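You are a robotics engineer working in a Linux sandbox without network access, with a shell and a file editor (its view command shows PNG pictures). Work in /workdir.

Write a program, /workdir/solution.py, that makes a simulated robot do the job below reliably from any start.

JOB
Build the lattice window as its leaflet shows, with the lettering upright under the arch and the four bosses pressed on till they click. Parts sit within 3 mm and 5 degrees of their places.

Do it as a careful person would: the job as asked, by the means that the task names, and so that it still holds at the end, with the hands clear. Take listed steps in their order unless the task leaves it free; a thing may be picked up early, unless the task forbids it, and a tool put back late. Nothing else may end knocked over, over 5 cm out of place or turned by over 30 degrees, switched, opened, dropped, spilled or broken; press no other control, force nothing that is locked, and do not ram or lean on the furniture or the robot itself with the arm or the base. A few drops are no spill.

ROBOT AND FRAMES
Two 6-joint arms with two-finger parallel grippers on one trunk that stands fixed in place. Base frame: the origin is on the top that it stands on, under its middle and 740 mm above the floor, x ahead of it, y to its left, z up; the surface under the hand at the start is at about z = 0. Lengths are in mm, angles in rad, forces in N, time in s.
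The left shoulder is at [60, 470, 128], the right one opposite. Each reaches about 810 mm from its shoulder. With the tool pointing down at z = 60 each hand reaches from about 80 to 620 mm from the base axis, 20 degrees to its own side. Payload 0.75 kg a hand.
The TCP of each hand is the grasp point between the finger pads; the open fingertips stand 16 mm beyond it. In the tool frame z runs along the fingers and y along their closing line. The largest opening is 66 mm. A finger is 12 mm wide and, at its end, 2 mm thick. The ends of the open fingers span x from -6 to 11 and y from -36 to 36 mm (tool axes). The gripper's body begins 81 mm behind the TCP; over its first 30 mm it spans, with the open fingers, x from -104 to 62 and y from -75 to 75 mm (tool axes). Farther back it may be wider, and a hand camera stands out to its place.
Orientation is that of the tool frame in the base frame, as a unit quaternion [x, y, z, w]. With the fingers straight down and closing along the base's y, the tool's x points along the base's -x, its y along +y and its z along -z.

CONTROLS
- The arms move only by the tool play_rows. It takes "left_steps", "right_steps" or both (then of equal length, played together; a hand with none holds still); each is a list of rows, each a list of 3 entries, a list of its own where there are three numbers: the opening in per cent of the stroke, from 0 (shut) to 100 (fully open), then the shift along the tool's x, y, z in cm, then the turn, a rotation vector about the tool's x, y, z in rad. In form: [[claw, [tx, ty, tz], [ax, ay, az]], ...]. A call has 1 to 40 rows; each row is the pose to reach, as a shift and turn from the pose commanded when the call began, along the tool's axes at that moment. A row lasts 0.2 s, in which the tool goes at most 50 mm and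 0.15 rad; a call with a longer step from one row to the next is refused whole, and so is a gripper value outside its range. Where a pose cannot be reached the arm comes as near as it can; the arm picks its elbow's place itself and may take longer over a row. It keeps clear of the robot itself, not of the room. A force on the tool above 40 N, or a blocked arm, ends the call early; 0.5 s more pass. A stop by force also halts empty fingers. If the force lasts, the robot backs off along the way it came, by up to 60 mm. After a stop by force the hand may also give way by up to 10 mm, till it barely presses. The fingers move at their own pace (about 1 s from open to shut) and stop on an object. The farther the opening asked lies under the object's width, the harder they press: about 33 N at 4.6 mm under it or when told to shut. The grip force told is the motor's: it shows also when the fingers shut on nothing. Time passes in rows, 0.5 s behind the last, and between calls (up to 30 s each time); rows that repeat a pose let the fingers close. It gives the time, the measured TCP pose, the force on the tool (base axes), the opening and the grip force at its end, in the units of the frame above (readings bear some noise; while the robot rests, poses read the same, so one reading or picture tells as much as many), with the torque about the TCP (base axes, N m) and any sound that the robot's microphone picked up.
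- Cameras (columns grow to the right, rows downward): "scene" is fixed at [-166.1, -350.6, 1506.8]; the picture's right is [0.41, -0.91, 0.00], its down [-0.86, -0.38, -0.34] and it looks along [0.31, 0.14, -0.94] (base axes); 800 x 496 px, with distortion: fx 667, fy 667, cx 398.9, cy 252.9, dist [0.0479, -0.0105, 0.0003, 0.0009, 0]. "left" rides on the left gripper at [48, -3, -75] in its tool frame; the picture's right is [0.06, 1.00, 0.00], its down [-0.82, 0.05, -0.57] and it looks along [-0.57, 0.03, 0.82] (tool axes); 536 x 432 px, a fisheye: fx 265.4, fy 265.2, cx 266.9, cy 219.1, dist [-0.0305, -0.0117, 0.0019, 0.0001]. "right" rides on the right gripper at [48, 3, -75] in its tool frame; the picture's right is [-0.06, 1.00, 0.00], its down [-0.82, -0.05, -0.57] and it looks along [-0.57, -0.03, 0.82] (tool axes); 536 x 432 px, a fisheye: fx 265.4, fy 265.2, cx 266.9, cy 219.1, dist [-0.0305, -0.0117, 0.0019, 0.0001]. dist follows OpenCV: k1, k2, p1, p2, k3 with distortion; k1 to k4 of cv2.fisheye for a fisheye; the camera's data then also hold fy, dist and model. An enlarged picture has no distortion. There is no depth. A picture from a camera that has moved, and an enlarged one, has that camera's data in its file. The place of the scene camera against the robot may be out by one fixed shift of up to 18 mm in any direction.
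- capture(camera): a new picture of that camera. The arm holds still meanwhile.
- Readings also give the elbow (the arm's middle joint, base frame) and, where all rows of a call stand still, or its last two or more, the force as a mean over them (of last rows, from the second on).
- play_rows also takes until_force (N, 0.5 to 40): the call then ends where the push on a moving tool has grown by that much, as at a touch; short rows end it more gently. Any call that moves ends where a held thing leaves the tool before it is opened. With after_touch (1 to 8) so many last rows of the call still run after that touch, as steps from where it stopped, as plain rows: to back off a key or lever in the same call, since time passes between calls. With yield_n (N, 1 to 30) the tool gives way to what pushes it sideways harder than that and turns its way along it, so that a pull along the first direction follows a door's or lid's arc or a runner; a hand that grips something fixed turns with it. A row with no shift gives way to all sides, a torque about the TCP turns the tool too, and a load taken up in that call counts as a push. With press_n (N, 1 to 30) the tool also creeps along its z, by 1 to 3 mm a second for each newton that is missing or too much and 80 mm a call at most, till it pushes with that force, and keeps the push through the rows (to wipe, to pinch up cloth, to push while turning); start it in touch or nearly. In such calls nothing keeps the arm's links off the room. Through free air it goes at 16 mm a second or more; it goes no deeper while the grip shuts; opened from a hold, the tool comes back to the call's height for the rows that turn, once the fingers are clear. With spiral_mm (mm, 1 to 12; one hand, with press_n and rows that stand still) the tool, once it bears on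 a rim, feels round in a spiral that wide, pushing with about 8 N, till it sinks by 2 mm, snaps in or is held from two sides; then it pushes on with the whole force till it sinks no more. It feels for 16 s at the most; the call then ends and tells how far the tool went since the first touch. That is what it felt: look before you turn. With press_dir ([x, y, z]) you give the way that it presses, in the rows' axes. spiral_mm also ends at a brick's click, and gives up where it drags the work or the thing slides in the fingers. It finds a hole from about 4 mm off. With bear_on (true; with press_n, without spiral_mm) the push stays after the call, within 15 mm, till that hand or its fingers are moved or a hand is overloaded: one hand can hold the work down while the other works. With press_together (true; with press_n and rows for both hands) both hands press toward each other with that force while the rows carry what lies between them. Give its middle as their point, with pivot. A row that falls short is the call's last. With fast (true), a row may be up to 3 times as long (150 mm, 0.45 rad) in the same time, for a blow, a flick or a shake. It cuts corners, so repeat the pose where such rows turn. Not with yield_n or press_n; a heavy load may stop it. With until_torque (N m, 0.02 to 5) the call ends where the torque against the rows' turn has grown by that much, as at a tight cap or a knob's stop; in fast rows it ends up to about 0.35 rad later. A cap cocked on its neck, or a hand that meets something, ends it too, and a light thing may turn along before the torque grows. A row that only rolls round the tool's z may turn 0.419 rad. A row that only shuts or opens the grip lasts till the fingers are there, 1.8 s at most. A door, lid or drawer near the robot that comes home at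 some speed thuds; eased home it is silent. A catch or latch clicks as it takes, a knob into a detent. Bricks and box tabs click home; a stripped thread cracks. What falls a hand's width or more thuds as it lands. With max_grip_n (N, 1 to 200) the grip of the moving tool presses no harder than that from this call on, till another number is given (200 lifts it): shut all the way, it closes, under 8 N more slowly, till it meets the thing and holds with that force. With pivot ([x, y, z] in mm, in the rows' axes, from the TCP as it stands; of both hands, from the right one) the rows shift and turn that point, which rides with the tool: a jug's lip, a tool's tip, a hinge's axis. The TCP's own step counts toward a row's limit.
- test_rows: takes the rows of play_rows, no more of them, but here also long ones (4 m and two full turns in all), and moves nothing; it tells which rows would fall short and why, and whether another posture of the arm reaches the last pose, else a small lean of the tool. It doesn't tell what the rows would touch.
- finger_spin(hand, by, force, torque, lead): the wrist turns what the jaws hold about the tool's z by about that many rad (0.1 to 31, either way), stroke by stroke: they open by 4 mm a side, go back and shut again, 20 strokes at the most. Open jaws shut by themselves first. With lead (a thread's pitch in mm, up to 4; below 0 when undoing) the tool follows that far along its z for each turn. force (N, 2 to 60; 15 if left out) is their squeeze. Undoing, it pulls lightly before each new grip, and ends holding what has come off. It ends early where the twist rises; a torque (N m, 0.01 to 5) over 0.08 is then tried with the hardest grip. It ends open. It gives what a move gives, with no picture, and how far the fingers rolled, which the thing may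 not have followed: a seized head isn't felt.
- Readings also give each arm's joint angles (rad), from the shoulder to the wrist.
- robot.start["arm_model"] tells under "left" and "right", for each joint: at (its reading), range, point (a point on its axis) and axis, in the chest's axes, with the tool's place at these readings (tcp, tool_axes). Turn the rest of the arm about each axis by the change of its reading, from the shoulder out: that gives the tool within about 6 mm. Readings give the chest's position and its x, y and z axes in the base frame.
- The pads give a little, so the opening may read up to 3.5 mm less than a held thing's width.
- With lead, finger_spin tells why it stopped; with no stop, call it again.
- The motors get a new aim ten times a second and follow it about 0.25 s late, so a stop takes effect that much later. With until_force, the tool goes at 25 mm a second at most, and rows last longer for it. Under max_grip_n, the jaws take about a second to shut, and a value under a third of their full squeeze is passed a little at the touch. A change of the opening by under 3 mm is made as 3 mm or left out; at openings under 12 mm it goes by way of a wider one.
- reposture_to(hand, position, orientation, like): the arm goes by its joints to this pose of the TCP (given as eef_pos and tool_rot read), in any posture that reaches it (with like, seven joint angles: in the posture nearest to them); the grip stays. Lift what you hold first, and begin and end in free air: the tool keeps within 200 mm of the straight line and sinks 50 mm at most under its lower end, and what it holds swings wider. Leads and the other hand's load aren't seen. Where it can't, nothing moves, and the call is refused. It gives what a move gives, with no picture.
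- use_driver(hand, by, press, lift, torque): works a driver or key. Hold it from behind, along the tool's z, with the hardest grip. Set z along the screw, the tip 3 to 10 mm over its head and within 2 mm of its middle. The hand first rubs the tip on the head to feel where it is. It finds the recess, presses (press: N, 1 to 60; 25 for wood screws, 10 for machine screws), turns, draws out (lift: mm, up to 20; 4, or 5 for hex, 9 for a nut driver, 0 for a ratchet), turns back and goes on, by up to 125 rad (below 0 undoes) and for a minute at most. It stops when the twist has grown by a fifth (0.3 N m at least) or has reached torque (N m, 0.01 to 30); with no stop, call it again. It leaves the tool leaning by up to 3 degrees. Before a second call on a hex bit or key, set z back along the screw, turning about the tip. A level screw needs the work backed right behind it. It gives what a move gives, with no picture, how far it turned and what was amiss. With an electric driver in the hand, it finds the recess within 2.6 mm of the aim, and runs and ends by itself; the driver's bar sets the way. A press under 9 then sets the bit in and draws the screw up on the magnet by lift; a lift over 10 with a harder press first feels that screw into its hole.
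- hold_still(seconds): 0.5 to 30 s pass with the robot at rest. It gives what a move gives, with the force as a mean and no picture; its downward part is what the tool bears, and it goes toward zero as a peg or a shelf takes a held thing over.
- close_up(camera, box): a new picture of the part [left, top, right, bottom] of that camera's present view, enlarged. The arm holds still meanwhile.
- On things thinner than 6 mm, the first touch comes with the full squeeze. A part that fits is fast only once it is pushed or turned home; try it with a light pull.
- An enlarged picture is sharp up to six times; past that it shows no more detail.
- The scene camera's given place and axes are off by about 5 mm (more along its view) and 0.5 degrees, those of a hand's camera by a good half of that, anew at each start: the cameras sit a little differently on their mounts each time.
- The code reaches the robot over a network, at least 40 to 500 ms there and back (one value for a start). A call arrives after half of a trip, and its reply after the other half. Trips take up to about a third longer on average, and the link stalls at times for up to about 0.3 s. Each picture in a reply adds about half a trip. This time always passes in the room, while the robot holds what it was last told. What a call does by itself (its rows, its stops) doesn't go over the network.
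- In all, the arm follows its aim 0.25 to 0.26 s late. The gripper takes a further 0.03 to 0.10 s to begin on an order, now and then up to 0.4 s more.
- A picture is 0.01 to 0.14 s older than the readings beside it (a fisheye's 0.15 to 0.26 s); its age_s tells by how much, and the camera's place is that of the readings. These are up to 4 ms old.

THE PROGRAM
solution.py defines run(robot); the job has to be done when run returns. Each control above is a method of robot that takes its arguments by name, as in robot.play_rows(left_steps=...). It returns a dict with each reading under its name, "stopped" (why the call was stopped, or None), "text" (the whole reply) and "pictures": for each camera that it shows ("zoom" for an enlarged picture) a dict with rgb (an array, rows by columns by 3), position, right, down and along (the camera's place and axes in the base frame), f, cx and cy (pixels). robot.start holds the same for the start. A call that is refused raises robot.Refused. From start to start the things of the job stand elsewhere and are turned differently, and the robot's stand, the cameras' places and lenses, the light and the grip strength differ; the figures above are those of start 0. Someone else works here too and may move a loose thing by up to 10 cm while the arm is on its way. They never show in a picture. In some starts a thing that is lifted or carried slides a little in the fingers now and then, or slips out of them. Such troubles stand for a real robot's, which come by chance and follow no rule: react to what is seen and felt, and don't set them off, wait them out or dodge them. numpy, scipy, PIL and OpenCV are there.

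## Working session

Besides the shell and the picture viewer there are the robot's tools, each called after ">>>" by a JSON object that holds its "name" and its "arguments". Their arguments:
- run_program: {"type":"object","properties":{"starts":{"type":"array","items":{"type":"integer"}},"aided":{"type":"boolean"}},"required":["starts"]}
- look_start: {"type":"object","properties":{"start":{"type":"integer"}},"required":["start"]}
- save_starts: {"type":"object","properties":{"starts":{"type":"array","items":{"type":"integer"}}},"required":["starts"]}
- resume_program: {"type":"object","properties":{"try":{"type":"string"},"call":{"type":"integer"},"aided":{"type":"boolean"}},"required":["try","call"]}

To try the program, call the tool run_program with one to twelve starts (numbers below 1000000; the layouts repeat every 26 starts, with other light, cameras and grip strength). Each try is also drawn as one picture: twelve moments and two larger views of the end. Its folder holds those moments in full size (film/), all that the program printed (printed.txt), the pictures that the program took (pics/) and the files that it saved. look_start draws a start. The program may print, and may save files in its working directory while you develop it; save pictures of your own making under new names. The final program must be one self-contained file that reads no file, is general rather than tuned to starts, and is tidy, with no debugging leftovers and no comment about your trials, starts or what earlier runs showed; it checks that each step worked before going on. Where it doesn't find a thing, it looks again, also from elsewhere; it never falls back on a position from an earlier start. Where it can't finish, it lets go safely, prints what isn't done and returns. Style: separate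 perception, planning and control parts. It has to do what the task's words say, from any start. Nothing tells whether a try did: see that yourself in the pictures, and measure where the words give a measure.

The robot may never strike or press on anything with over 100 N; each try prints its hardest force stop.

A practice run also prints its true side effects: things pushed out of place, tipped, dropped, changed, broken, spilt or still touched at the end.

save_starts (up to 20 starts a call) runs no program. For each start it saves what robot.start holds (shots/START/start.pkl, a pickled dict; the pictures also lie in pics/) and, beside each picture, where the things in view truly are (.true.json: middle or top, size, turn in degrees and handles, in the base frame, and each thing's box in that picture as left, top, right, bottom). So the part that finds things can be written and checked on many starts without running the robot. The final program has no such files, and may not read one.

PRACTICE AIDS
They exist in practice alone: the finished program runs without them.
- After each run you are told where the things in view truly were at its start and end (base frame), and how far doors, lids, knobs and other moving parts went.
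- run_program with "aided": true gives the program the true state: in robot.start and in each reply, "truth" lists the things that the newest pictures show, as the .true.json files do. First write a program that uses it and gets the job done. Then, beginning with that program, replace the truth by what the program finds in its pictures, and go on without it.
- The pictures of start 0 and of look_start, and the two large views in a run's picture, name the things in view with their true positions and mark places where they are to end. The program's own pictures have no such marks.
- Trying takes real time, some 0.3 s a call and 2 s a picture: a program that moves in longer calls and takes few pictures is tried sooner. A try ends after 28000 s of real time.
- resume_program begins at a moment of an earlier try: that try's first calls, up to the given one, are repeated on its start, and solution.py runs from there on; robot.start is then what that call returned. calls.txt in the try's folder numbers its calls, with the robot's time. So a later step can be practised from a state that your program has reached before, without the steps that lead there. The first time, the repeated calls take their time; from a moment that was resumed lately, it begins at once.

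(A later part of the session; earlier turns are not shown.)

```bash
cd /workdir && sed -n 1,420p src/h_job.py
```

```text
class Crew:
    """Both arms, of which one works while the other waits over its own side of the table."""

    def __init__(self, robot):
        self.arms = {side: Arm(robot, side) for side in SIDES}
        self.bench = Bench([arm.chain.shoulder for arm in self.arms.values()])

    def use(self, side):
        self.park(self.arms[SIDES[side == SIDES[0]]])
        return self.arms[side]

    def park(self, arm):
        waiting = hand_pose(arm.chain.shoulder + (260, 0, 80))
        if norm((arm.tool - waiting)[:3, 3]) > 40:
            self.travel(arm, waiting)

    def travel(self, arm, goal):
        points, height, step = np.vstack([BODY_POINTS, finger_points(OPEN)]), 95, 38
        if arm.load:
            points, height, step = np.vstack([points, arm.load.points]), 85, 28
        route = plan_route(arm.chain, arm.target, goal, height, points, Obstacles(self.bench.tall()))
        if route is None:
            raise Mishap(f"the {arm.side} arm finds no way")
        if arm.load:
            arm.move(route.pop(0), step=15)
        arm.move(*route, step=step)

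    def look_from(self, arm, tool):
        """A picture with the tool at this pose, or None if the arm doesn't get there."""
        points = apply(tool, np.vstack([BODY_POINTS, finger_points(OPEN)]))
        if arm.chain.joints_for(tool, 0.12) is not None and Obstacles(self.bench.tall()).clearance(points) > 35:
            with suppress(Mishap):
                self.travel(arm, tool)
                return arm.look()
        return None


# ======================================================================================
# The job
# ======================================================================================

NEAR_VIEW = [110, 0, 426, 316]


class Scout:
    """Takes the cameras to where they can see the frame and the parts."""

    # Views of the frame from which an arm learns its errors: turn and lean of the hand, height of its tips.
    FRAME_VIEWS = ((0, 0, 170), (0.8, 0.1, 130), (1.7, 0, 100), (2.6, 0, 130), (1.2, 0.4, 90), (0, 0.45, 80),
                   (0, -0.15, 100), (-0.9, 0, 150), (-1.7, 0.3, 90), (-2.6, 0, 100))
    # Views of the table: bearing from the shoulder towards the robot's middle, distance, turn of the hand.
    TOURS = (((1.3, 430, 0), (0.75, 450, 0), (0.1, 450, 0), (-0.6, 300, 0), (0.3, 240, 0), (1.25, 240, 0)),
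             ((1.4, 240, 1.4), (0.6, 240, 1.4), (-0.3, 240, 1.4), (-1.2, 260, 0), (-0.5, 470, 0), (0.4, 470, 0.8),
              (1.0, 470, -0.8), (1.6, 330, 0)))

    def __init__(self, robot, crew):
        self.robot, self.crew, self.bench = robot, crew, crew.bench

    def tour(self, side, views, height=200):
        """Yields a picture from high above the table for each of the views that the arm can take up."""
        arm = self.crew.use(side)
        arm.opening, inward = OPEN, -np.sign(arm.chain.shoulder[1])
        for bearing, distance, turn in views:
            for nearer in range(0, 200, 40):
                spot = rot(inward * bearing * UP) @ (max(distance - nearer, 240), 0, height)
                view = hand_pose(arm.chain.shoulder * (1, 1, 0) + spot, inward * (bearing + turn))
                if picture := self.crew.look_from(arm, view):
                    yield picture
                    break

    def find_frame(self):
        frame = find_frame(Picture(self.robot.capture(camera="scene")["pictures"]["scene"]))
        pictures = (picture for side in SIDES for picture in self.tour(side, ((1.0, 380, 0), (0.6, 280, 0))))
        while frame is None:
            picture = next(pictures, None)
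            if picture is None:
                raise Mishap("the window frame is nowhere to be seen")
            frame = find_frame(picture, 2.0)
        self.bench.frame = frame

    def sight_frame(self, arm, picture, others=(), slack=0.5):
        """Where a hand's picture shows the frame. The arm learns from that."""
        doubt = arm.chain.doubt(picture.joints, self.bench.frame) + np.diag([slack] * 3 + [slack / 200] * 3) ** 2
        reaches = (40, 20, 10, 5, 4) if np.trace(doubt) > 10 else (10, 5, 4)
        fit = fit_pose([picture], self.bench.assembly, self.bench.frame, np.linalg.cholesky(doubt), others, reaches)
        note('  frame', fit.score, fit.count, tw(inv(self.bench.frame) @ fit.pose))  #D
        if fit.score < 0.45 or fit.count < 30:
            return self.bench.frame
        arm.chain.learn(picture, fit, self.bench.frame)
        return fit.pose

    def calibrate(self, arm):
        """Looks at the frame from many sides, and gives the pictures."""
        towards = (self.bench.frame[:3, 3] - arm.chain.shoulder) * (1, 1, 0)
        bearing, pictures = np.arctan2(towards[1], towards[0]), []
        for turn, lean, height in self.FRAME_VIEWS:
            for back in range(0, 200, 20):
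                view = hand_pose(self.bench.frame[:3, 3] - back * unit(towards) + height * UP, bearing + turn, lean)
                if picture := self.crew.look_from(arm, view):
                    pictures.append(picture)
                    self.sight_frame(arm, picture, slack=2)
                    break
        if len(arm.chain.sightings) < 4:
            raise Mishap(f"the {arm.side} camera does not make out the frame")
        for picture in pictures:
            picture.pose = arm.chain.camera(picture.joints)
        return pictures

    def explore(self):
        for arm in self.crew.arms.values():
            self.crew.park(arm)
        self.find_frame()
        pictures = []
        for side in SIDES[::-1]:
            pictures += self.calibrate(self.crew.use(side))[::3]
            pictures += self.tour(side, self.TOURS[0])
        self.bench.shoulders = [apply(arm.chain.base, arm.chain.shoulder) for arm in self.crew.arms.values()]
        self.bench.take_stock(pictures, after_mishap=False)
        if self.bench.lacks(SHAPES) or self.bench.leaflet is None:
            pictures += [picture for side in SIDES for picture in self.tour(side, self.TOURS[1])]
            self.bench.take_stock(pictures, after_mishap=False)

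    def views_of(self, part, turns, height):
        arm = min(self.crew.arms.values(), key=lambda arm: norm(part.pose[:3, 3] - arm.chain.shoulder))
        x, y, _ = part.pose[:3, 3] - arm.chain.shoulder
        bearing = -np.sign(arm.chain.shoulder[1]) * np.arctan2(y, x)
        return list(self.tour(arm.side, [(bearing, min(np.hypot(x, y), 530), turn) for turn in turns], height))

    def search(self, near=None, everywhere=True):
        """Seeks the parts that are lacking, first from high above and then close to what seems to be one."""
        pictures = self.views_of(near, (-1.3, 0, 1.3), 200) if near else []
        if everywhere or not pictures:
            pictures += [picture for side in SIDES for picture in self.tour(side, sum(self.TOURS, ()))]
        found = self.bench.take_stock(pictures, after_mishap=True)
        for part in found:
            self.bench.loose.remove(part)
            pictures += self.views_of(part, (1.8, 0.5, -0.8), (100 if part.kind == "boss" else 170) + part.pose[2, 3])
        if found:
            self.bench.take_stock(pictures, after_mishap=True)

    def look_for(self, part, everywhere=False):
        """Forgets where a part was believed to lie, and finds it anew."""
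        self.bench.loose.remove(part)
        self.search(part, everywhere)


class Builder:
    """Takes the parts to their seats one by one, checks each step, and tries again where one failed."""

    PATIENCE = 8

    def __init__(self, robot):
        self.robot = robot  #D
        self.crew = Crew(robot)
        self.bench, self.scout = self.crew.bench, Scout(robot, self.crew)
        self.planner = Planner(self.bench, {side: arm.chain for side, arm in self.crew.arms.items()})
        self.faults = []

    def relocate(self, arm, part, slack):
        """Finds a part on the table anew, close to where it is believed to lie."""
        picture = arm.look()
        fit = fit_along([picture], part.shape, part.pose, part.spread(slack, slack / 190), self.bench.work(),
                        (30, 15, 5, 4) if slack > 2 else (10, 5, 4), part.shifts(2 * slack))
        note('  part', fit.score, fit.count, tw(inv(part.pose) @ fit.pose))  #D
        if fit.score < Part.LEAST_SCORE:
            raise Mishap(f"the {part.kind} is not where it was")
        if part.kind != "boss" and not part.perched and not part.quarters:
            arm.chain.learn(picture, fit, level(fit.pose), (100, 100, 0.3, 0.02, 0.002, 1))
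        part.pose = settle(fit.pose) if part.perched else level(fit.pose)
        if part.kind == "sill" and not part.quarters:
            note('  lettering', lettering_sense(picture, fit.pose))  #D
            part.pose = part.pose @ flat(0, 0, 0, 0 if lettering_sense(picture, fit.pose) > 0 else np.pi)

    def sight_load(self, arm, picture, others=()):
        """Finds the held part anew. It may have slid along the pads or turned between them."""
        load, fits = arm.load, []
        to_tip = inv(load.pose) @ pose(TIP - 5 * UP)
        for slack, reaches, shifts in ((1, (20, 10, 5, 4), (0,)), (3, (45, 20, 10, 5, 4), (0, -8, 8))):
            pivot = 0.01 if load.part.kind == "boss" else 0.03 * slack
            spread = np.array([twist_of(to_tip @ motion(step) @ inv(to_tip)) for step in
                               np.diag([1.5 * slack, 0.6, slack, 0.01, pivot, 0.008])]).T
            fits.append(fit_along([picture], load.part.shape, arm.tool @ load.pose, spread, others, reaches, shifts))
        fit = first_unless_beaten(fits, 0.03)
        note('  held', fits[0].score, fits[1].score, fit.count, tw(inv(arm.tool @ load.pose) @ fit.pose))  #D
        if fit.score < 0.35:
            raise Mishap(f"the {load.part.kind} does not show between the fingers")
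        load.pose = inv(arm.tool) @ fit.pose

    def inspect(self, arm, part, grip):
        """Looks at a part from above its grip. Tells whether it still lies as was planned for."""
        planned, arm.opening = part.footprint(), OPEN
        self.crew.travel(arm, shifted(part.pose @ grip.tool, 70 * UP))
        self.relocate(arm, part, 6)
        return norm(part.footprint() - planned).max() < 13

    def pick(self, arm, part, grip):
        obstacles = Obstacles(self.bench.bodies(but=part))
        arm.opening = max((grip.width + play for play in (14, 11, 8, 6)), key=lambda opening:
                          min(2.5, obstacles.clearance(apply(part.pose @ grip.tool, finger_points(opening)))))
        tolerance = (arm.opening - grip.width) / 8
        for _ in range(3):
            arm.approach(shifted(part.pose @ grip.tool, 20 * UP), finger_points(grip.width), tolerance)
            self.relocate(arm, part, 1.5)
            if norm((part.pose @ grip.tool - arm.tool)[:2, 3]) < tolerance + 0.5:
                break
        short = arm.lower_to((part.pose @ grip.tool)[2, 3], 6)
        note('  at grip', tw(inv(part.pose @ grip.tool) @ arm.tool))  #D
        if short > 4:
            raise Mishap(f"the fingers do not get down beside the {part.kind}")
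        arm.grasp(part, grip)
        arm.rise(22, 6)
        self.sight_load(arm, arm.look(NEAR_VIEW))

    def lay_down(self, arm, goal):
        load = arm.load
        self.crew.travel(arm, load.tool_for(goal, 30))
        with suppress(Mishap):
            self.sight_load(arm, arm.look(NEAR_VIEW))
        arm.approach(load.tool_for(goal, 20), load.points, 3)
        if arm.lower_to(load.tool_for(goal, 0)[2, 3], 4) > 6:
            raise Mishap(f"something lies under the {load.part.kind}")
        load.part.pose = level(arm.tool @ load.pose)
        arm.release()

    def take_offered(self, arm, part, grip):
        """Takes hold of a tipped part that the other hand holds out, a quarter turn further round."""
        turned, arm.opening = part.turned_back(), grip.width + 20
        self.crew.travel(arm, turned.pose @ grip.tool @ pose(-70 * UP))
        arm.move(turned.pose @ grip.tool @ pose(-30 * UP), step=12)
        fit = fit_along([arm.look()], turned.shape, turned.pose, [3, 3, 3, 0.01, 0.02, 0.02], self.bench.work(),
                        (30, 15, 5, 4), turned.shifts(6))
        note('  offered', fit.score, fit.count, tw(inv(turned.pose) @ fit.pose))  #D
        if fit.score < 0.3:
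            raise Mishap(f"the {arm.side} camera does not make out the {part.kind}")
        for back in (12, 0):
            arm.move(fit.pose @ grip.tool @ pose(-back * UP), step=5)
        arm.look()  #D
        note('  at grip', tw(inv(fit.pose @ grip.tool) @ arm.tool))  #D
        arm.grasp(part, grip)
        part.quarters, part.pose = turned.quarters, fit.pose

    def pass_on(self, giver, move):
        """Hands a tipped part to the other arm, which lays it down."""
        taker = self.crew.arms[move.then.side]
        self.crew.travel(giver, giver.load.tool_for(move.goal, 0))
        self.sight_load(giver, giver.look(NEAR_VIEW), self.bench.work())
        move.part.pose = giver.tool @ giver.load.pose
        try:
            self.take_offered(taker, move.part, move.then.grip)
        finally:
            (giver if taker.load else taker).back_off()
        self.sight_load(self.crew.use(taker.side), taker.look(NEAR_VIEW), self.bench.work())
        self.free_hand(taker)

    def lower_into(self, arm, seat):
        """Aligns the held part over its seat by eye, and feels whether it goes in. Gives the seat as it was seen."""
        load, kind = arm.load, arm.load.part.kind
        goal, entry = self.bench.frame @ seat, ENTRY[kind]
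        self.crew.travel(arm, load.tool_for(goal, entry + 30))
        self.sight_load(arm, arm.look(), self.bench.work())
        for x, y in ((0, 0), (0, 0), (0.5, 0.3), (-0.5, -0.3), (-0.5, 0.4), (0.5, -0.4), (0, 0)):
            arm.approach(load.tool_for(goal, entry + 4), load.points, 1.5)
            goal = self.scout.sight_frame(arm, arm.look(), [(load.part.shape, arm.tool @ load.pose)]) @ seat
            self.sight_load(arm, arm.look(NEAR_VIEW), self.bench.work())
            arm.approach(load.tool_for(goal @ flat(x, y), entry + 3), load.points, 0.45)
            note('  hover', tw(inv(goal) @ arm.tool @ load.pose))  #D
            arm.lower(arm.height_over(goal) - entry + 5.5, 3)
            note('  peck', tw(inv(goal) @ arm.tool @ load.pose))  #D
            if arm.height_over(goal) < entry - 2.5:
                arm.lower(entry - 2.5, 4)
                note('  down', tw(inv(goal) @ arm.tool @ load.pose))  #D
                if arm.height_over(goal) < (5 if kind == "boss" else 2):
                    return goal
            arm.look()  #D
            arm.move(load.tool_for(goal, entry + 10), step=5)
        raise Mishap(f"the {kind} does not go in")

    def sight_seated(self, arm, part, seat):
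        """Finds a part in its seat or with an end on the rim. Gives its pose in the seat's axes."""
        picture = arm.look()
        frame = self.scout.sight_frame(arm, picture, [(part.shape, self.bench.frame @ seat)])
        rim = 0 if part.kind == "boss" else ENTRY[part.kind] / 2
        guesses = [pose(abs(z) * UP, rot((0, z / part.shape.high[0], 0))) for z in sorted({0, -rim, rim}, key=abs)]
        spread = [1, 1, 0.7 if rim else 3, 0.005, 0.004, 0.01]
        fit = first_unless_beaten([fit_pose([picture], part.shape, frame @ seat @ guess, spread,
                                            self.bench.assembly.bodies(frame), (15, 8, 4, 4)) for guess in guesses])
        note(' SEATED', fit.score, fit.count, tw(inv(frame @ seat) @ fit.pose))  #D
        if fit.score < 0.4:
            raise Mishap(f"the {part.kind} does not show in its seat")
        part.pose = fit.pose
        return inv(frame @ seat) @ fit.pose

    def press(self, arm, boss, seat):
        """Presses a boss down with the shut fingertips, harder and harder. Tells whether it clicked."""
        for _ in range(3):
            boss.pose = self.bench.frame @ seat
            move = self.planner.press(boss, arm.side)
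            if arm.clicked() or move.grip is None:
                break
            arm = self.crew.use(move.side)
            arm.opening, arm.heard = OPEN, ""
            self.planner.avoid(arm.side, boss.pose @ move.grip.tool)
            self.crew.travel(arm, shifted(boss.pose @ move.grip.tool, 35 * UP))
            touch = self.scout.sight_frame(arm, arm.look(), [(boss.shape, boss.pose)]) @ seat @ move.grip.tool
            arm.set_opening(0)
            arm.approach(shifted(touch, 6 * UP), TIP[None], 0.7)
            with suppress(Mishap):
                while not arm.clicked() and (touch - arm.target)[2, 3] < 40 and (touch - arm.tool)[2, 3] < 5:
                    arm.lower(2.5, 2.5)
                    note('  press', apply(arm.tool, TIP) - apply(touch, TIP), LAST[0][arm.side + '_contact_force'])  #D
            arm.move(shifted(touch, 15 * UP), step=6)
        return arm.clicked()

    def insert(self, arm, move):
        """Puts the held part in its seat. If it stays on the rim it counts as loose, and is taken off again."""
        part, seat, arm.heard = move.part, inv(self.bench.frame) @ move.goal, ""
        part.pose = self.lower_into(arm, seat)
        arm.release()
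        arm.opening = OPEN
        arm.rise(35, 15)
        miss = self.sight_seated(arm, part, seat)
        if apply(miss, underside_points(part.shape))[:, 2].max() > 9:
            note('UNSEATED')  #D
            return
        if part.kind == "boss" and not self.press(arm, part, seat):
            self.faults.append("a boss has not clicked")
        self.bench.assembly.members.append((part.shape, seat @ level(miss)))
        self.bench.loose.remove(part)
        self.bench.empty[part.kind].remove(move.seat)

    def perform(self, move):
        arm = self.crew.use(move.side)
        if not self.inspect(arm, move.part, move.grip):
            return
        fallen = move.part.quarters or move.part.perched
        self.pick(arm, move.part, move.grip)
        if move.seat is not None:
            self.insert(arm, move)
            return
        if move.then:
            self.pass_on(arm, move)
        else:
            self.lay_down(arm, move.goal)
        if fallen:
            self.scout.look_for(move.part)

    def free_hand(self, arm):
        """Lays down what the hand still holds, and draws it back."""
        for _ in range(4):
            if arm.load:
                part = arm.load.part
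                move = self.planner.aside(part, [arm.side], [Grip(inv(arm.load.pose), arm.width, 0)])
                goal = part.pose if move.goal is None else move.goal
                self.planner.avoid(arm.side, arm.load.tool_for(goal, 0))
                with suppress(Mishap):
                    self.lay_down(self.crew.use(arm.side), goal)
        for _ in range(3):
            with suppress(Mishap):
                if arm.load or arm.tool[2, 3] < 110:
                    arm.release()
                break

    def recover(self, move, thorough):
        """After a mishap: frees the hands, and finds out where the part is now."""
        held = self.crew.arms[move.side].load
        self.planner.avoid(move.side, (move.goal if held else move.part.pose) @ move.grip.tool)
        self.crew.arms[move.side].look()  #D
        for arm in self.crew.arms.values():
            self.free_hand(arm)
        if move.part in self.bench.loose:
            with suppress(Mishap):
                self.scout.look_for(move.part, thorough)

    def fill_next_seat(self, kind):
        count, failures = len(self.bench.empty[kind]), 0
        for _ in range(4 * self.PATIENCE):
            checkpoint(self)  #D
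            if self.bench.lacks([kind]):
                self.scout.search()
            move = self.planner.next_move(kind)
            if move is None:
                raise Mishap(f"no {kind} lies within reach")
            note('MOVE', move.part.kind, move.side, move.cost, 'seat', move.seat, 'from', move.part.pose[:2, 3], 'to', move.goal[:2, 3], 'grip', apply(move.grip.tool, TIP)[0], np.arccos(-move.grip.tool[2, 2]))  #D
            try:
                self.perform(move)
            except Mishap as mishap:
                note('MISHAP', mishap)  #D
                print(f"Trying again, since {mishap}.")
                failures += 1
                self.recover(move, thorough=failures % 3 == 0)
            if len(self.bench.empty[kind]) < count:
                return
            if failures == self.PATIENCE:
                break
        raise Mishap(f"too many tries with a {kind} failed")

    def build(self):
        for kind, seats in self.bench.empty.items():
            while seats:
                self.fill_next_seat(kind)

    def stand_back(self):
        for arm in self.crew.arms.values():
            with suppress(Mishap):
                self.free_hand(arm)
                self.crew.park(arm)


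def run(robot):
    builder = Builder(robot)
    try:
        builder.scout.explore()
        builder.build()
    except Mishap as mishap:
        left = ", ".join(f"{len(seats)} x {kind}" for kind, seats in builder.bench.empty.items() if seats)
        builder.faults.append(f"{mishap}; not in place: {left}")
    finally:
        builder.stand_back()
    print(f"The window is not finished: {'; '.join(builder.faults)}." if builder.faults else "The window is built.")
```

```bash
cd /workdir && cat src/f_plan.py src/e_chain.py
```

```text
def sweep(chain, start, goal, step):
    """Tool poses that ease from start to goal, swinging round the arm's base without tipping the hand."""
    ends = [chain.inverse(T) for T in (start, goal)]
    swing = (ends[1] - ends[0])[[0, 5]] @ (chain.axes[0, 2], -chain.axes[5] @ chain.hand[:3, 2])
    turn = swing + wrap(heading_of(goal) - heading_of(start) - swing)
    tip = rotvec(start[:3, :3].T @ rot(-turn * UP) @ goal[:3, :3])
    a, b = (np.array([np.hypot(x, y), np.arctan2(y, x), z])
            for x, y, z in (start[:3, 3] - chain.shoulder, goal[:3, 3] - chain.shoulder))
    length = max(norm((b - a) * (1, max(a[0], b[0]), 1)), 300 * np.hypot(turn, norm(tip)))
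    count = int(np.ceil(length / step)) + (3 if length > 3 * step else 1)
    speeds = np.minimum(np.minimum(np.arange(count) + 2, count - np.arange(count)), 4)
    tools = []
    for share in np.cumsum(speeds) / speeds.sum():
        radius, bearing, z = a + share * (b - a)
        tools.append(pose(chain.shoulder + (radius * np.cos(bearing), radius * np.sin(bearing), z),
                          rot(share * turn * UP) @ start[:3, :3] @ rot(share * tip)))
    return tools


def finger_points(opening):
    return np.array([(x, side * (opening / 2 + y), TIP[2] - rise) for side in (-1, 1) for rise in (0, 12, 24, 38, 56)
                     for x in (-3 - 0.22 * rise, 9 + 0.25 * rise) for y in (0, 2 + 0.24 * rise)])


BODY_POINTS = np.array([(x, side * y, z) for side in (-1, 1) for z in (-78, -125)
                        for x, y in ((62, 20), (40, 50), (25, 75), (-25, 75), (-60, 40), (-104, 25))]
                       + [(x, y, -240) for x, y in rectangle(35, 35)], float)


def underside_points(shape):
    (x0, y0, _), (x1, y1, _) = shape.low, shape.high
    return np.array([(x, y, 2) for x in np.linspace(x0, x1, 2 + int((x1 - x0) / 12)) for y in (y0, y1)])


class Obstacles:
    """The hulls of bodies, to measure how far points keep off them."""

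    def __init__(self, bodies):
        inverse = np.array([inv(T) for shape, T in bodies for _ in shape.hull])
        boxes = np.vstack([shape.hull for shape, _ in bodies])
        self.axes = inverse[:, :3, :3].reshape(-1, 3).T
        self.offset, self.half = inverse[:, :3, 3] - boxes.mean(2), np.ptp(boxes, axis=2) / 2

    def clearance(self, points, dimensions=3):
        """The least distance, below zero inside a hull; in two dimensions, as seen from above."""
        beyond = (abs((points @ self.axes).reshape(len(points), -1, 3) + self.offset) - self.half)[..., :dimensions]
        deepest = beyond.max(2).min()
        return deepest if deepest < 0 else norm(np.maximum(beyond, 0)).min()


def plan_route(chain, start, goal, height, points, obstacles):
    """Waypoints for the tool, at this height or above, on which the points that ride with it keep clear."""
    up, over = (shifted(T, max(0.0, height - T[2, 3]) * UP) for T in (start, goal))
    routes = [[up, over]]
    for radius, share in itertools.product((330, 400, 270), (0.5, 0.0, 1.0)):
        between = up[:3, 3] + share * (over[:3, 3] - up[:3, 3])
        spot = chain.shoulder * (1, 1, 0) + radius * unit((between - chain.shoulder) * (1, 1, 0)) + between * UP
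        routes.append([up, pose(spot, up[:3, :3]), pose(spot, over[:3, :3]), over])
    enough = min(25, *(obstacles.clearance(apply(T, points)) - 2 for T in (up, over)))
    best, widest = None, -np.inf
    for route in routes:
        tools = [T for a, b in zip(route, route[1:]) for T in sweep(chain, a, b, 30)]
        if any(chain.joints_for(T) is None for T in tools):
            continue
        room = min(obstacles.clearance(apply(T, points)) for T in tools)
        if room > widest:
            best, widest = route + [goal], room
        if room >= enough:
            break
    return best


@dataclass
class Grip:
    """A way to hold a part: the tool's pose in the part's axes, and the width between the pads."""
    tool: np.ndarray
    width: float
    cost: float


@dataclass
class Move:
    """One arm takes a part to a goal: to a seat, to where the other arm then takes it, or to a spot on the table."""
    cost: float
    side: str = None
    part: Part = None
    grip: Grip = None
    goal: np.ndarray = None
    seat: int = None
    then: "Move" = None


ANY_HEADING = np.arange(16) * np.pi / 8

# The ways to stand the shut fingertips on a boss. A leaning hand would push sideways and jam it on its pin.
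PRESSES = [Grip(hand_pose(HEIGHT * UP, heading, lean), 0, 80 * lean ** 2)
           for heading in ANY_HEADING for lean in (0, 0.1, 0.2)]


# The places along each kind of part at which the fingers may take it, and what each costs.
HOLDS = {"long bar": {0: 0, 38: 1.5, 76: 7}, "flowered bar": {19: 0, 55: 3}, "jamb": {0: 0, 25: 1, 50: 4},
         "sill": {0: 0, 25: 1, 50: 4}, "lintel": {0: 0, 63: 5}, "boss": {0: 0}}


def section(shape, x):
    """The middle and the width of a shape across its length, at this place along it."""
    (body, T), = shape.bodies(np.eye(4))
    across = [apply(T, corner)[1] for box in body.boxes if box[0, 0] < x < box[0, 1]
              for corner in itertools.product(*box)]
    return (min(across) + max(across)) / 2, np.ptp(across) + 0.3


def grips_of(part):
    headings, above = (ANY_HEADING, 3.2) if part.kind == "boss" else ((0, np.pi), 4.5)
    grips = []
    for along, cost in HOLDS[part.kind].items():
        for x in sorted({-along, along}):
            y, width = section(part.shape, x)
            grips += [Grip(hand_pose((x, y, above + 4 * lean), heading, lean), width, cost + 15 * lean ** 2)
                      for heading in headings for lean in (0, 0.15, 0.28, 0.4)]
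    if part.kind == "boss" and part.quarters:
        middle = apply(part.shape.place, 4.5 * UP)
        grips = [replace(grip, cost=grip.cost + 3 + 30 * grip.tool[1, 1] ** 2 / part.quarters ** 2) for grip in grips]
        grips += [Grip(hand_pose(middle, -np.pi / 2, -lean) @ pose(4 * UP), 22, lean) for lean in (0.1, 0.4, 0.7)]
    return grips


def stances_of(part, roll):
    """The poses of a part over a spot, when it is rolled back this far towards upright and touches the table."""
    shape = part.shape
    rolled = Tipped(shape.upright, shape.angle - roll).place @ inv(shape.place) if roll else np.eye(4)
    return [turn @ rolled for turn in turns_of(part.kind)]


def turns_of(kind):
    """The turns about its upright axis after which a part looks the same."""
    count = {"boss": 16, "sill": 1, "lintel": 1}.get(kind, 2)
    return [flat(0, 0, 0, 2 * np.pi * k / count) for k in range(count)]


class Planner:
    """Chooses which arm takes which part where, and by which grip."""

    HANDOVER_COST = 5.0
    CRAMPED = 12.0
    # How far the hand rolls a boss between its fingers, with their tips on the table.
    BOSS_ROLL = 1.11

    def __init__(self, bench, chains):
        self.bench, self.chains = bench, chains
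        self.failures = []

    def avoid(self, side, tool):
        """Notes that work at this pose went wrong, so that other grips come first."""
        self.failures.append((side, tool))

    def strain(self, side, tool):
        """How awkward it is for an arm to work at this pose."""
        chain = self.chains[side]
        radius = norm((tool[:3, 3] - chain.shoulder)[:2])
        low = chain.joints_for(tool, 0.1) if radius < 750 else None
        if low is None or chain.joints_for(shifted(tool, 75 * UP), 0.03) is None:
            return np.inf
        bend = low[2] - chain.limits[2, 0]
        failures = sum(hand == side and norm(tool[:3, 3] - T[:3, 3]) + 60 * np.linalg.norm((tool - T)[:3, :3]) < 18
                       for hand, T in self.failures)
        stretch = 12 * max(0, 0.9 - bend) ** 2 + 40 * max(0, 0.6 - low[4]) ** 2
        return stretch + (max(0, 240 - radius) / 40) ** 3 + 0.03 * low[5] ** 2 + 0.3 * low[3] ** 4 + 3 * failures

    def rated(self, side, grips, T, obstacles):
        """The best of these grips with the part at T, their cost raised by how awkward and cramped they are there."""
        rated = []
        for grip in grips:
            tool = T @ grip.tool
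            cost = self.strain(side, tool)
            if np.isfinite(cost):
                fingers = obstacles.clearance(apply(tool, finger_points(grip.width + 8)))
                body = obstacles.clearance(apply(tool, BODY_POINTS))
                cost += max(0, 3 - fingers) ** 2 + 0.02 * max(0, 10 - fingers) + (max(0, 25 - body) / 11) ** 4
                rated.append(replace(grip, cost=grip.cost + cost))
        return sorted(rated, key=cost_of)[:24]

    def takings(self, side, part, start, grips=None):
        grips = grips_of(part) if grips is None else grips
        return self.rated(side, grips, start, Obstacles(self.bench.bodies(but=part)))

    def carry(self, side, part, takings, goals):
        """The cheapest move of one arm that takes the part in one of these ways to one of the goals."""
        obstacles = Obstacles(self.bench.bodies(but=part))
        return min((Move(grip.cost, side, part, grip, goal) for goal in goals
                    for grip in self.rated(side, takings, goal, obstacles)), key=cost_of, default=Move(np.inf))

    def to_seat(self, part, start, seat, sides=SIDES):
        goals = [self.bench.frame @ SEATS[part.kind][seat] @ turn for turn in turns_of(part.kind)]
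        moves = (self.carry(side, part, self.takings(side, part, start), goals) for side in sides)
        return replace(min(moves, key=cost_of), seat=seat)

    def free_spots(self, part, places):
        """The poses at these places where the part has room and leaves room for the window, with their cost."""
        window = [(SHAPES[kind], self.bench.frame @ SEATS[kind][0]) for kind in ("sill", "lintel")]
        obstacles = Obstacles(self.bench.bodies(but=part) + (window if part.kind == "boss" else []))
        points, spots = underside_points(part.shape), []
        yaws = [0] if part.kind == "boss" else np.pi / 2 + np.array([0, -0.3, 0.3, -0.7, 0.7, np.pi / 2])
        halves = (0, np.pi) if len(turns_of(part.kind)) == 1 else (0,)
        for (x, y, detour), yaw, half in itertools.product(places, yaws, halves):
            T = flat(x, y, 0, yaw + half)
            room = min(obstacles.clearance(apply(T, points), 2), self.bench.outline.depth(apply(T, points)).min() - 15)
            room -= 18 * bool(part.quarters and part.kind == "boss")
            if room > 7:
                spots.append(((max(0, 25 - room) / 10) ** 2, detour, T))
        spots.sort(key=lambda spot: spot[0] + spot[1])
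        return [(cost, T) for cost, _, T in spots]

    def handover(self, part, seat):
        """The move that lays the part where the other arm can take it on to its seat."""
        middle, best = np.mean(self.bench.shoulders, 0), Move(np.inf)
        places = [(middle[0] + 90 + x, middle[1] + y, abs(y) / 40 + max(x / 500, -1 - x / 20))
                  for x in range(-80, 261, 10) for y in range(-120, 121, 20)]
        takings = {side: self.takings(side, part, part.pose) for side in SIDES}
        for k, (cost, spot) in enumerate(self.free_spots(part, places)[:120]):
            if k >= 12 and best.cost < self.HANDOVER_COST + k / 5:
                break
            for giver, taker in (SIDES, SIDES[::-1]):
                first = self.carry(giver, part, takings[giver], [spot @ turn for turn in turns_of(part.kind)])
                if first.cost < best.cost:
                    total = self.HANDOVER_COST + cost + first.cost + self.to_seat(part, spot, seat, [taker]).cost
                    best = min(best, replace(first, cost=total), key=cost_of)
        return best

    def aside(self, part, sides=SIDES, grips=None, roll=0.0):
        """The move that lays the part on a free spot nearby or, with a roll, sets it on its edge there."""
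        stances, best = stances_of(part, roll), Move(np.inf)
        grips = [grip for grip in grips or grips_of(part) if apply(stances[0] @ grip.tool, BODY_POINTS)[:, 2].min() > 5]
        for side in sides:
            takings = self.takings(side, part, part.pose, grips)[:8]
            if not takings or takings[0].cost > best.cost:
                continue
            ring = [self.chains[side].shoulder + rot(bearing * UP) @ (radius, 0, 0)
                    for radius in range(260, 501, 40) for bearing in np.arange(-2, 2, 45 / radius)]
            spots = self.free_spots(part, [(x, y, norm((x, y) - part.pose[:2, 3]) / 150) for x, y, _ in ring])
            for k, (cost, spot) in enumerate(spots[:200]):
                if best.cost < takings[0].cost + k / 10:
                    break
                move = self.carry(side, part, takings, [spot @ stance for stance in stances])
                best = min(best, replace(move, cost=move.cost + cost), key=cost_of)
        return best

    def turn_over(self, part):
        """The move that holds a tipped part out between the arms, for the other hand to take it from the side."""
        middle, best = np.mean(self.bench.shoulders, 0), Move(np.inf)
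        for (giver, taker, yaw), ahead in itertools.product(((*SIDES, 0), (*SIDES[::-1], np.pi)), (190, 150, 230)):
            meeting = flat(middle[0] + ahead, middle[1], 90, yaw) @ pose(axes=rot((-np.pi / 4, 0, 0)))
            first = self.carry(giver, part, self.takings(giver, part, part.pose), [meeting])
            if first.cost < best.cost:
                turned = replace(part, pose=meeting).turned_back()
                grips = [grip for grip in grips_of(turned) if abs(apply(grip.tool - first.grip.tool, TIP)[0]) > 30]
                for grip in self.rated(taker, grips, turned.pose, Obstacles(self.bench.fixtures()))[:1]:
                    move = replace(first, cost=first.cost + grip.cost, then=Move(grip.cost, taker, turned, grip))
                    best = min(best, move, key=cost_of)
        return best

    def put_right(self, part):
        """The move that takes a fallen part to the bare table, and turns it towards upright if there is room."""
        if part.quarters:
            move = self.aside(part, roll=self.BOSS_ROLL) if part.kind == "boss" else self.turn_over(part)
            if move.cost < self.CRAMPED:
                return move
        return self.aside(part)

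    def press(self, boss, side):
        """The way to press a boss home; with the arm on this side, unless the other does it much better."""
        moves = [self.carry(hand, boss, self.takings(hand, boss, boss.pose, PRESSES), [boss.pose]) for hand in SIDES]
        return min(moves, key=lambda move: move.cost + (move.side != side))

    def buried_by(self, move):
        """The loose parts that the fingers would no longer get at once this part overhangs the frame."""
        before, after = Obstacles(self.bench.work()), Obstacles([(move.part.shape, move.goal)])
        return [part for part in self.bench.loose if part is not move.part
                and after.clearance(part.footprint(), 2) < min(10, before.clearance(part.footprint(), 2) - 3)]

    def next_move(self, kind):
        """Shares the parts of this kind out among the empty seats, and gives the easiest of those moves.

        Parts that lie on top of others or have tipped over are put right first.
        """
        for part in sorted(self.bench.loose, key=lambda part: -part.pose[2, 3]):
            if part.perched or part.quarters:
                move = self.put_right(part)
                if move.grip is not None:
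                    return move
        parts, seats = [part for part in self.bench.stock(kind) if not part.quarters], self.bench.empty[kind]
        if not parts:
            return None
        moves = [[self.to_seat(part, part.pose, seat) for seat in seats] for part in parts]
        table = np.minimum([[move.cost for move in row] for row in moves], 2 * self.HANDOVER_COST)
        for i, j in sorted(zip(*linear_sum_assignment(table)), key=table.__getitem__):
            move = moves[i][j]
            if move.cost > self.HANDOVER_COST:
                move = min(move, self.handover(parts[i], seats[j]), key=cost_of)
            if np.isfinite(move.cost):
                first = (self.aside(part) for part in self.buried_by(move) if move.seat is not None)
                return next((aside for aside in first if np.isfinite(aside.cost)), move)
        return None


def cost_of(move):
    return move.cost


# ======================================================================================
# Planning
# ======================================================================================


class Chain:
    """An arm's kinematics, with the errors of its readings as they are learnt from its camera."""

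    JOINTS = [0, 1, 3, 4, 5, 6]
    # How large the errors may be: shift and tilt of the base, zeros of the joints, shift and turn of the camera.
    PRIOR = np.r_[15, 15, 5, 0.01, 0.01, [0.04] * 5, 0.06, [3] * 3, [0.005] * 3]
    UNEXPLAINED = np.diag([0.3] * 3 + [0.0015] * 3) ** 2

    def __init__(self, start, side):
        model = start["arm_model"][side]
        chest = np.round(start["chest position"])
        self.limits = np.array(model["range"])[self.JOINTS]
        self.axes = unit(np.array(model["axis"], float)[self.JOINTS])
        self.points = np.array(model["point"])[self.JOINTS] + chest
        self.hand = pose(chest + model["tcp"], Rotation.from_matrix(np.transpose(model["tool_axes"])).as_matrix())
        self.axes, self.points, self.hand = self.links(-np.array(model["at"])[self.JOINTS])
        self.shoulder, self.ahead = self.points[1], np.cross(self.axes[1], UP)
        self.bones = [complex(v @ self.ahead, v[2]) for v in np.diff(self.points[[1, 2, 4]], axis=0)]
        self.limits[2, 0] = np.angle(self.bones[1] / self.bones[0])
        self.wrist = apply(inv(self.hand), self.points[4])
        self.mount = inv(read_pose(start, side)) @ Picture(start["pictures"][side]).pose
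        self.errors, self.covariance = np.zeros(len(self.PRIOR)), np.diag(self.PRIOR ** 2)
        self.base = np.eye(4)
        self.sightings = []

    def links(self, joints):
        """The joints' axes, a point on each, and the hand's pose."""
        T, axes, points = np.eye(4), [], []
        for axis, point, angle in zip(self.axes, self.points, joints):
            axes.append(T[:3, :3] @ axis)
            points.append(apply(T, point))
            turn = rot(axis * angle)
            T = T @ pose(point - turn @ point, turn)
        return np.array(axes), np.array(points), T @ self.hand

    def forward(self, joints):
        return self.links(joints)[2]

    def inverse(self, T):
        """The joint angles at which the hand reads T; the elbow is straight where the arm is too short."""
        upper, fore = self.bones
        x, y, z = apply(T, self.wrist) - self.shoulder
        goal = complex(np.hypot(x, y), z)
        cosine = (abs(goal) ** 2 - abs(upper) ** 2 - abs(fore) ** 2) / (2 * abs(upper * fore))
        waist = np.angle(complex(x, y) / complex(*self.ahead[:2])) * self.axes[0, 2]
        elbow = np.arccos(np.clip(cosine, -1, 1)) + np.angle(fore / upper)
        shoulder = np.angle((upper + fore * np.exp(-1j * elbow)) / goal)
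        carried = rot(self.axes[0] * waist) @ rot(self.axes[1] * (shoulder + elbow))
        basis = np.array([self.axes[3], self.axes[4], np.cross(self.axes[3], self.axes[4])])
        N = basis @ carried.T @ T[:3, :3] @ self.hand[:3, :3].T @ basis.T
        return np.array([waist, shoulder, elbow, np.arctan2(N[1, 0], -N[2, 0]), np.arccos(np.clip(N[0, 0], -1, 1)),
                         np.arctan2(N[0, 1], N[0, 2]) * np.sign(self.axes[3] @ self.axes[5])])

    def tool(self, joints):
        """Where the tool truly is at these readings."""
        return self.base @ self.forward(joints + self.errors[5:11])

    def camera(self, joints):
        return self.tool(joints) @ motion(self.errors[11:]) @ self.mount

    def joints_for(self, tool, spare=0.0):
        """The readings at which the tool truly has this pose, or None if a joint has not that much to spare."""
        joints = self.inverse(inv(self.base) @ tool) - self.errors[5:11]
        room = np.minimum(joints - self.limits[:, 0], self.limits[:, 1] - joints)
        return joints if (room > np.array([1, 1, 2.5, 1, 1, 1]) * (spare + 0.05)).all() else None

    def sensitivity(self, joints, T):
        """How each error moves a body that the camera sees at T, in that body's axes."""
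        axes, points, hand = self.links(joints + self.errors[5:11])
        T = inv(self.base) @ T
        still = np.zeros((3, 3))
        turns = np.vstack([still, np.eye(3)[:2], axes, still, hand[:3, :3].T])
        pivots = np.vstack([still, still[:2], points, still, [hand[:3, 3]] * 3])
        shifts = np.cross(turns, T[:3, 3] - pivots)
        shifts[:3], shifts[11:14] = np.eye(3), hand[:3, :3].T
        return np.hstack([shifts @ T[:3, :3], turns @ T[:3, :3]]).T

    def doubt(self, joints, T):
        """The covariance of where a body that stands at T will be seen."""
        J = self.sensitivity(joints, T)
        return J @ self.covariance @ J.T + self.UNEXPLAINED

    def learn(self, picture, fit, truth, unknown=(0,) * 6):
        """Takes in that a body seen as in fit stands at truth, give or take unknown."""
        scatter = np.linalg.inv(fit.information + 1e-6 * np.eye(6)) + self.UNEXPLAINED + np.diag(unknown) ** 2
        self.sightings.append((picture.joints, inv(picture.pose) @ fit.pose, truth, np.linalg.inv(scatter)))
        for leniency in (1e6, 100, 25):
            normal, pull = np.diag(self.PRIOR ** -2), -self.errors / self.PRIOR ** 2
            for joints, seen, place, weight in self.sightings:
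                T = self.camera(joints) @ seen
                miss, J = twist_of(inv(T) @ place), self.sensitivity(joints, T)
                weighted = J.T @ weight / (1 + miss @ weight @ miss / leniency)
                normal, pull = normal + weighted @ J, pull + weighted @ miss
            self.covariance = np.linalg.inv(normal)
            self.errors = self.errors + self.covariance @ pull
            self.base = motion(np.r_[self.errors[:5], 0])
        camera = self.camera(picture.joints)
        fit.pose, picture.pose = camera @ inv(picture.pose) @ fit.pose, camera
```

```bash
cd /workdir && cat dev/nt.sh dev/lg2.py; grep -n "MOVE boss" runs/025_start41/notes.txt; tail -5 runs/025_start41/printed.txt
```

```text
#!/bin/bash
# nt.sh RUN [from] [to] : the main events
grep -v "appr\|press \| frame\|hover\|peck\|CHECKP\| held\| part \|at grip\|width\|  down\|SEATED 0\|touch\|heard\|  blob\|lettering\|${TR:-xxxx}" /workdir/runs/$1/notes.txt | awk -v a=${2:-0} -v b=${3:-99999} '$1>=a && $1<=b' | sed 's/lattice //; s/flowered bar/fl/g; s/long bar/lo/g; s/ seat / s/' | cut -c1-130
from load import *
np.set_printoptions(precision=1)
L,_=pickle.load(open(rundir(sys.argv[1])+'/log.pkl','rb'))
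for e in L:
    if int(sys.argv[2])<=e['call']<=int(sys.argv[3]): print(e['call'],e['n'],'tip',apply(e['tool'],TIP),'w',e['width'],'F',e['force'],'q',(e['q']).round(2).tolist(),'aim-q',(e['aim']-e['q'])*1e3)
400:575 MOVE boss left 0.31 seat None from [466.9 71.3] to [477.2 276.2] grip 0.00 0.00
438:626 MOVE boss right 0.14 seat 2 from [ 439.3 -119. ] to [249.2 -10.1] grip 0.00 0.00
468:664 MOVE boss left 0.14 seat 0 from [477.6 274. ] to [250.9 195.9] grip 0.00 0.00
495:699 MOVE boss left 0.31 seat 1 from [462.5 157.8] to [418.9 194.6] grip 0.00 0.00
534:746 MOVE boss right 61.87 seat 3 from [ 615.1 -230.9] to [417.2 -11.4] grip 0.00 0.28
Trying again, since the flowered bar is not where it was.
The window is not finished: a boss has not clicked.
```

```bash
cd /workdir && sed -n 533,700p runs/025_start41/notes.txt | cut -c1-150; ls runs/025_start41 runs/025_start41/own | tail -30
```

```text
746 CHECKPOINT t 1608.80 cpu 180.66
746 MOVE boss right 61.87 seat 3 from [ 615.1 -230.9] to [417.2 -11.4] grip 0.00 0.28
749   part 0.76 84.00 [-1.3 0.3 -0.1 0.4 -0.7 0. ]
750    appr [0.9 4.5] 5.01 2.95 3.65 [ 3.8 0.8 -10.6 9.9 -0.6 -3.7]
751    appr [-0.4 0.8] 1.02 -1.33 -1.11 [ 0.9 0.2 4.1 2.6 -4.9 5.9]
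752   part 0.73 83.00 [-0.1 0.2 -0.1 0.1 -1.9 0. ]
755   at grip [ -2.2 0.4 -0.2 -2.1 -10.7 -13.7]
756   width 20.30
758   held 0.82 0.85 41.00 [-2.8 -2.4 1.6 3.4 -4.2 0. ]
761   held 0.81 0.81 40.00 [-0. -0.1 -0.1 -0.4 -0.4 -0. ]
762    appr [0. 0.4] 0.47 0.79 0.91 [ 1.9 -1.9 1.1 -4.4 -2.3 -0.7]
763   frame 0.59 283.04 [ 0.1 -0.1 0.2 -0.7 2.1 0.7]
764   held 0.77 0.76 42.00 [ 0.2 0.2 -0.1 0.9 -3. -0.2]
765    appr [0.5 0.3] 0.60 1.46 1.57 [ 0.3 -1.9 -1.2 -2.1 -0.2 -0.9]
766    appr [-1. 0.2] 1.12 -0.79 -0.78 [ 1.7 -1. 4.5 0.1 -3.3 -2. ]
767    appr [ 1.3 -1.9] 2.36 -0.31 -0.25 [-4.3 -1.2 2.8 1.8 0.4 0.3]
768    appr [-1.1 1.3] 1.74 1.39 1.43 [ 2.4 -0.7 -3.4 1.6 3.2 -0.1]
769    appr [ 0.1 -0.2] 0.26 1.28 1.35 [-0.6 -3.7 2.6 1.1 -1.3 -2.2]
769   hover [ 0.1 -0.2 13.3 2.2 -1. 1.4]
770   peck [ 0.1 0.6 3.2 -1.3 0.1 -6.9]
771   down [ 0.7 1.2 2.7 4.1 -8.7 -4.4]
776   frame 0.63 494.40 [ 0.1 0.5 0.5 -1.7 1.9 6.3]
776  SEATED 0.78 60.00 [ 0.6 1. -0.6 -0.2 0.2 0. ]
778   frame 0.62 435.94 [ 0.1 0.5 0.7 0.7 -0.1 4.5]
780    appr [-0. 0.5] 0.51 -3.38 -3.38 [ 2. 4.3 3.1 -4. -6.5 10.1]
781    appr [ 1.4 -2.2] 2.58 0.31 0.31 [-5.3 -6. 10.2 3.3 -4.8 -8.6]
782    appr [0.1 1.3] 1.34 -2.88 -2.88 [ 3.5 13.8 -16.6 -6.1 7.7 3.4]
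783    appr [ 0.4 -0.5] 0.60 -1.90 -1.90 [-2.8 3.2 0.1 5.1 -0.4 -3.6]
784   press [-0.6 -0.1 3.4] [5.5, 6.7, 4.3]
785   press [-0.4 0.1 2. ] [4.7, 6.0, 5.3]
786   press [-0.5 0.4 1.5] [4.0, 4.4, 9.3]
787   press [-0.5 0.4 1.5] [3.8, 3.8, 10.6]
788   press [-0.2 0.7 1.5] [8.9, 11.5, 17.0]
789   press [0.5 1. 1.3] [8.7, 10.6, 17.3]
790   press [0.5 0.9 1.3] [0.7, 0.3, 15.7]
791   press [0.5 1. 1.3] [6.6, 7.2, 19.7]
792   press [0.5 1. 1.3] [5.3, 8.0, 21.4]
793   press [0.6 1. 1.3] [-6.6, -9.3, 17.4]
794   press [0.6 1. 1.2] [1.0, 2.1, 25.8]
795   press [0.6 1. 1.2] [-4.4, -5.6, 26.3]
796   press [0.7 1.1 1.2] [2.0, 0.6, 28.7]
797   press [0.6 1.1 1.2] [0.7, -0.3, 31.6]
798   press [0.6 1.1 1.2] [0.6, -0.5, 33.4]
799   press [0.6 1.2 1.2] [-0.7, -1.6, 36.7]
800   press [0.6 1.2 1.1] [-3.9, -6.3, 36.1]
801   press [0.6 1.3 1.1] [-0.8, -2.0, 38.9]
802    TEXT stopped in row 2 (right hand): the force on the tool passed its limit at 47 N (the readings are from after the stop); the commanded pose i
805   frame 0.65 487.74 [ 0.3 0.6 0.5 1.4 -1.8 6. ]
807    appr [ 0.3 -2.1] 2.08 -1.74 -1.74 [-1.7 -3.3 11.8 -2.1 -4.7 -1.1]
808    appr [1. 1.3] 1.65 2.34 2.34 [ -0.4 4.8 -16.6 1.4 7.9 -2.2]
809    appr [-0. -1.4] 1.45 0.05 0.05 [ -1.3 -11. 20.7 -0.3 -12.8 -5.4]
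810    appr [ 0.6 -0.2] 0.59 1.44 1.44 [-1.6 -1.9 -1.2 1.9 1. 1.8]
811   press [-1.2 -0.1 4. ] [3.5, 3.8, 5.6]
812   press [-0.8 0.3 1.5] [4.6, 4.4, 5.7]
813   press [-0.8 0.4 1.4] [-4.4, -6.8, 5.6]
814   press [-0.7 0.6 1.3] [1.9, 1.4, 13.7]
815   press [-0.8 1. 0.9] [9.2, 11.4, 16.8]
816   press [-0.5 1.3 0.9] [8.8, 10.0, 17.7]
817   press [-0.5 1.3 0.9] [4.4, 3.6, 19.3]
818   press [-0.5 1.3 0.8] [5.4, 4.2, 21.7]
819   press [-0.5 1.3 0.8] [3.3, 4.3, 23.3]
820   press [-0.5 1.4 0.8] [1.9, 2.1, 24.5]
821   press [-0.4 1.4 0.8] [1.0, 2.4, 26.7]
822   press [-0.5 1.4 0.8] [1.8, 0.9, 29.1]
823   press [-0.4 1.4 0.8] [-0.1, -1.4, 30.4]
824   press [-0.4 1.4 0.8] [-8.0, -11.8, 29.2]
825   press [-0.4 1.5 0.8] [-4.8, -8.2, 33.4]
826   press [-0.5 1.6 0.8] [-12.4, -18.2, 31.2]
827   press [-0.4 1.6 0.7] [-5.6, -6.3, 38.0]
828    TEXT stopped in row 2 (right hand): the force on the tool passed its limit at 49 N (the readings are from after the stop); the commanded pose i
831   frame 0.67 388.64 [-0. 0.1 0.6 -0.1 -2.4 5.1]
833    appr [-3.2 -3.4] 4.71 -4.21 -4.21 [ 0.5 -1.8 15.4 2.2 4.9 0.8]
834    appr [ 0.8 -0.5] 0.91 0.02 0.02 [ -0.8 5.6 -10.9 -1.8 10.7 -3.3]
835    appr [-0.4 0.4] 0.52 -0.99 -0.99 [ 0.2 4.8 -6.2 2.3 5.4 -2.6]
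836   press [-0.3 0.2 3.5] [2.1, 3.2, 4.9]
837   press [-0.2 0.1 1.6] [0.9, -0.2, 4.9]
838   press [-0.1 0.6 1.6] [3.0, 4.0, 10.5]
839   press [0.2 1.5 1.3] [7.2, 10.0, 15.6]
840   press [0.3 1.7 1.3] [7.4, 10.9, 16.2]
841   press [-0. 1.5 1. ] [3.3, 5.4, 16.0]
842   press [-0.1 1.5 1. ] [4.0, 7.7, 19.0]
843   press [-0.1 1.6 1.1] [2.2, 4.7, 20.5]
844   press [-0.1 1.6 1.1] [-2.2, -1.6, 22.3]
845   press [-0.1 1.5 1.1] [0.9, 1.1, 24.9]
846   press [-0.1 1.6 1.1] [0.5, 0.1, 27.0]
847   press [-0.1 1.7 1. ] [-1.8, -0.3, 28.8]
848   press [-0.1 1.7 1. ] [-5.3, -4.8, 30.6]
849   press [-0.1 1.7 1. ] [-4.0, -2.4, 34.1]
850   press [-0.1 1.7 1. ] [-5.9, -7.2, 35.3]
851   press [-0. 1.9 1. ] [-5.9, -5.6, 38.1]
852    TEXT stopped in row 2 (right hand): the force on the tool passed its limit at 48 N (the readings are from after the stop); the commanded pose i
710.png
713.png
714.png
718.png
72.png
721.png
722.png
733.png
735.png
749.png
75.png
752.png
758.png
761.png
763.png
764.png
77.png
776.png
778.png
805.png
82.png
831.png
85.png
87.png
88.png
9.png
99.png
stock281.pkl
stock287.pkl
stock72.pkl
```

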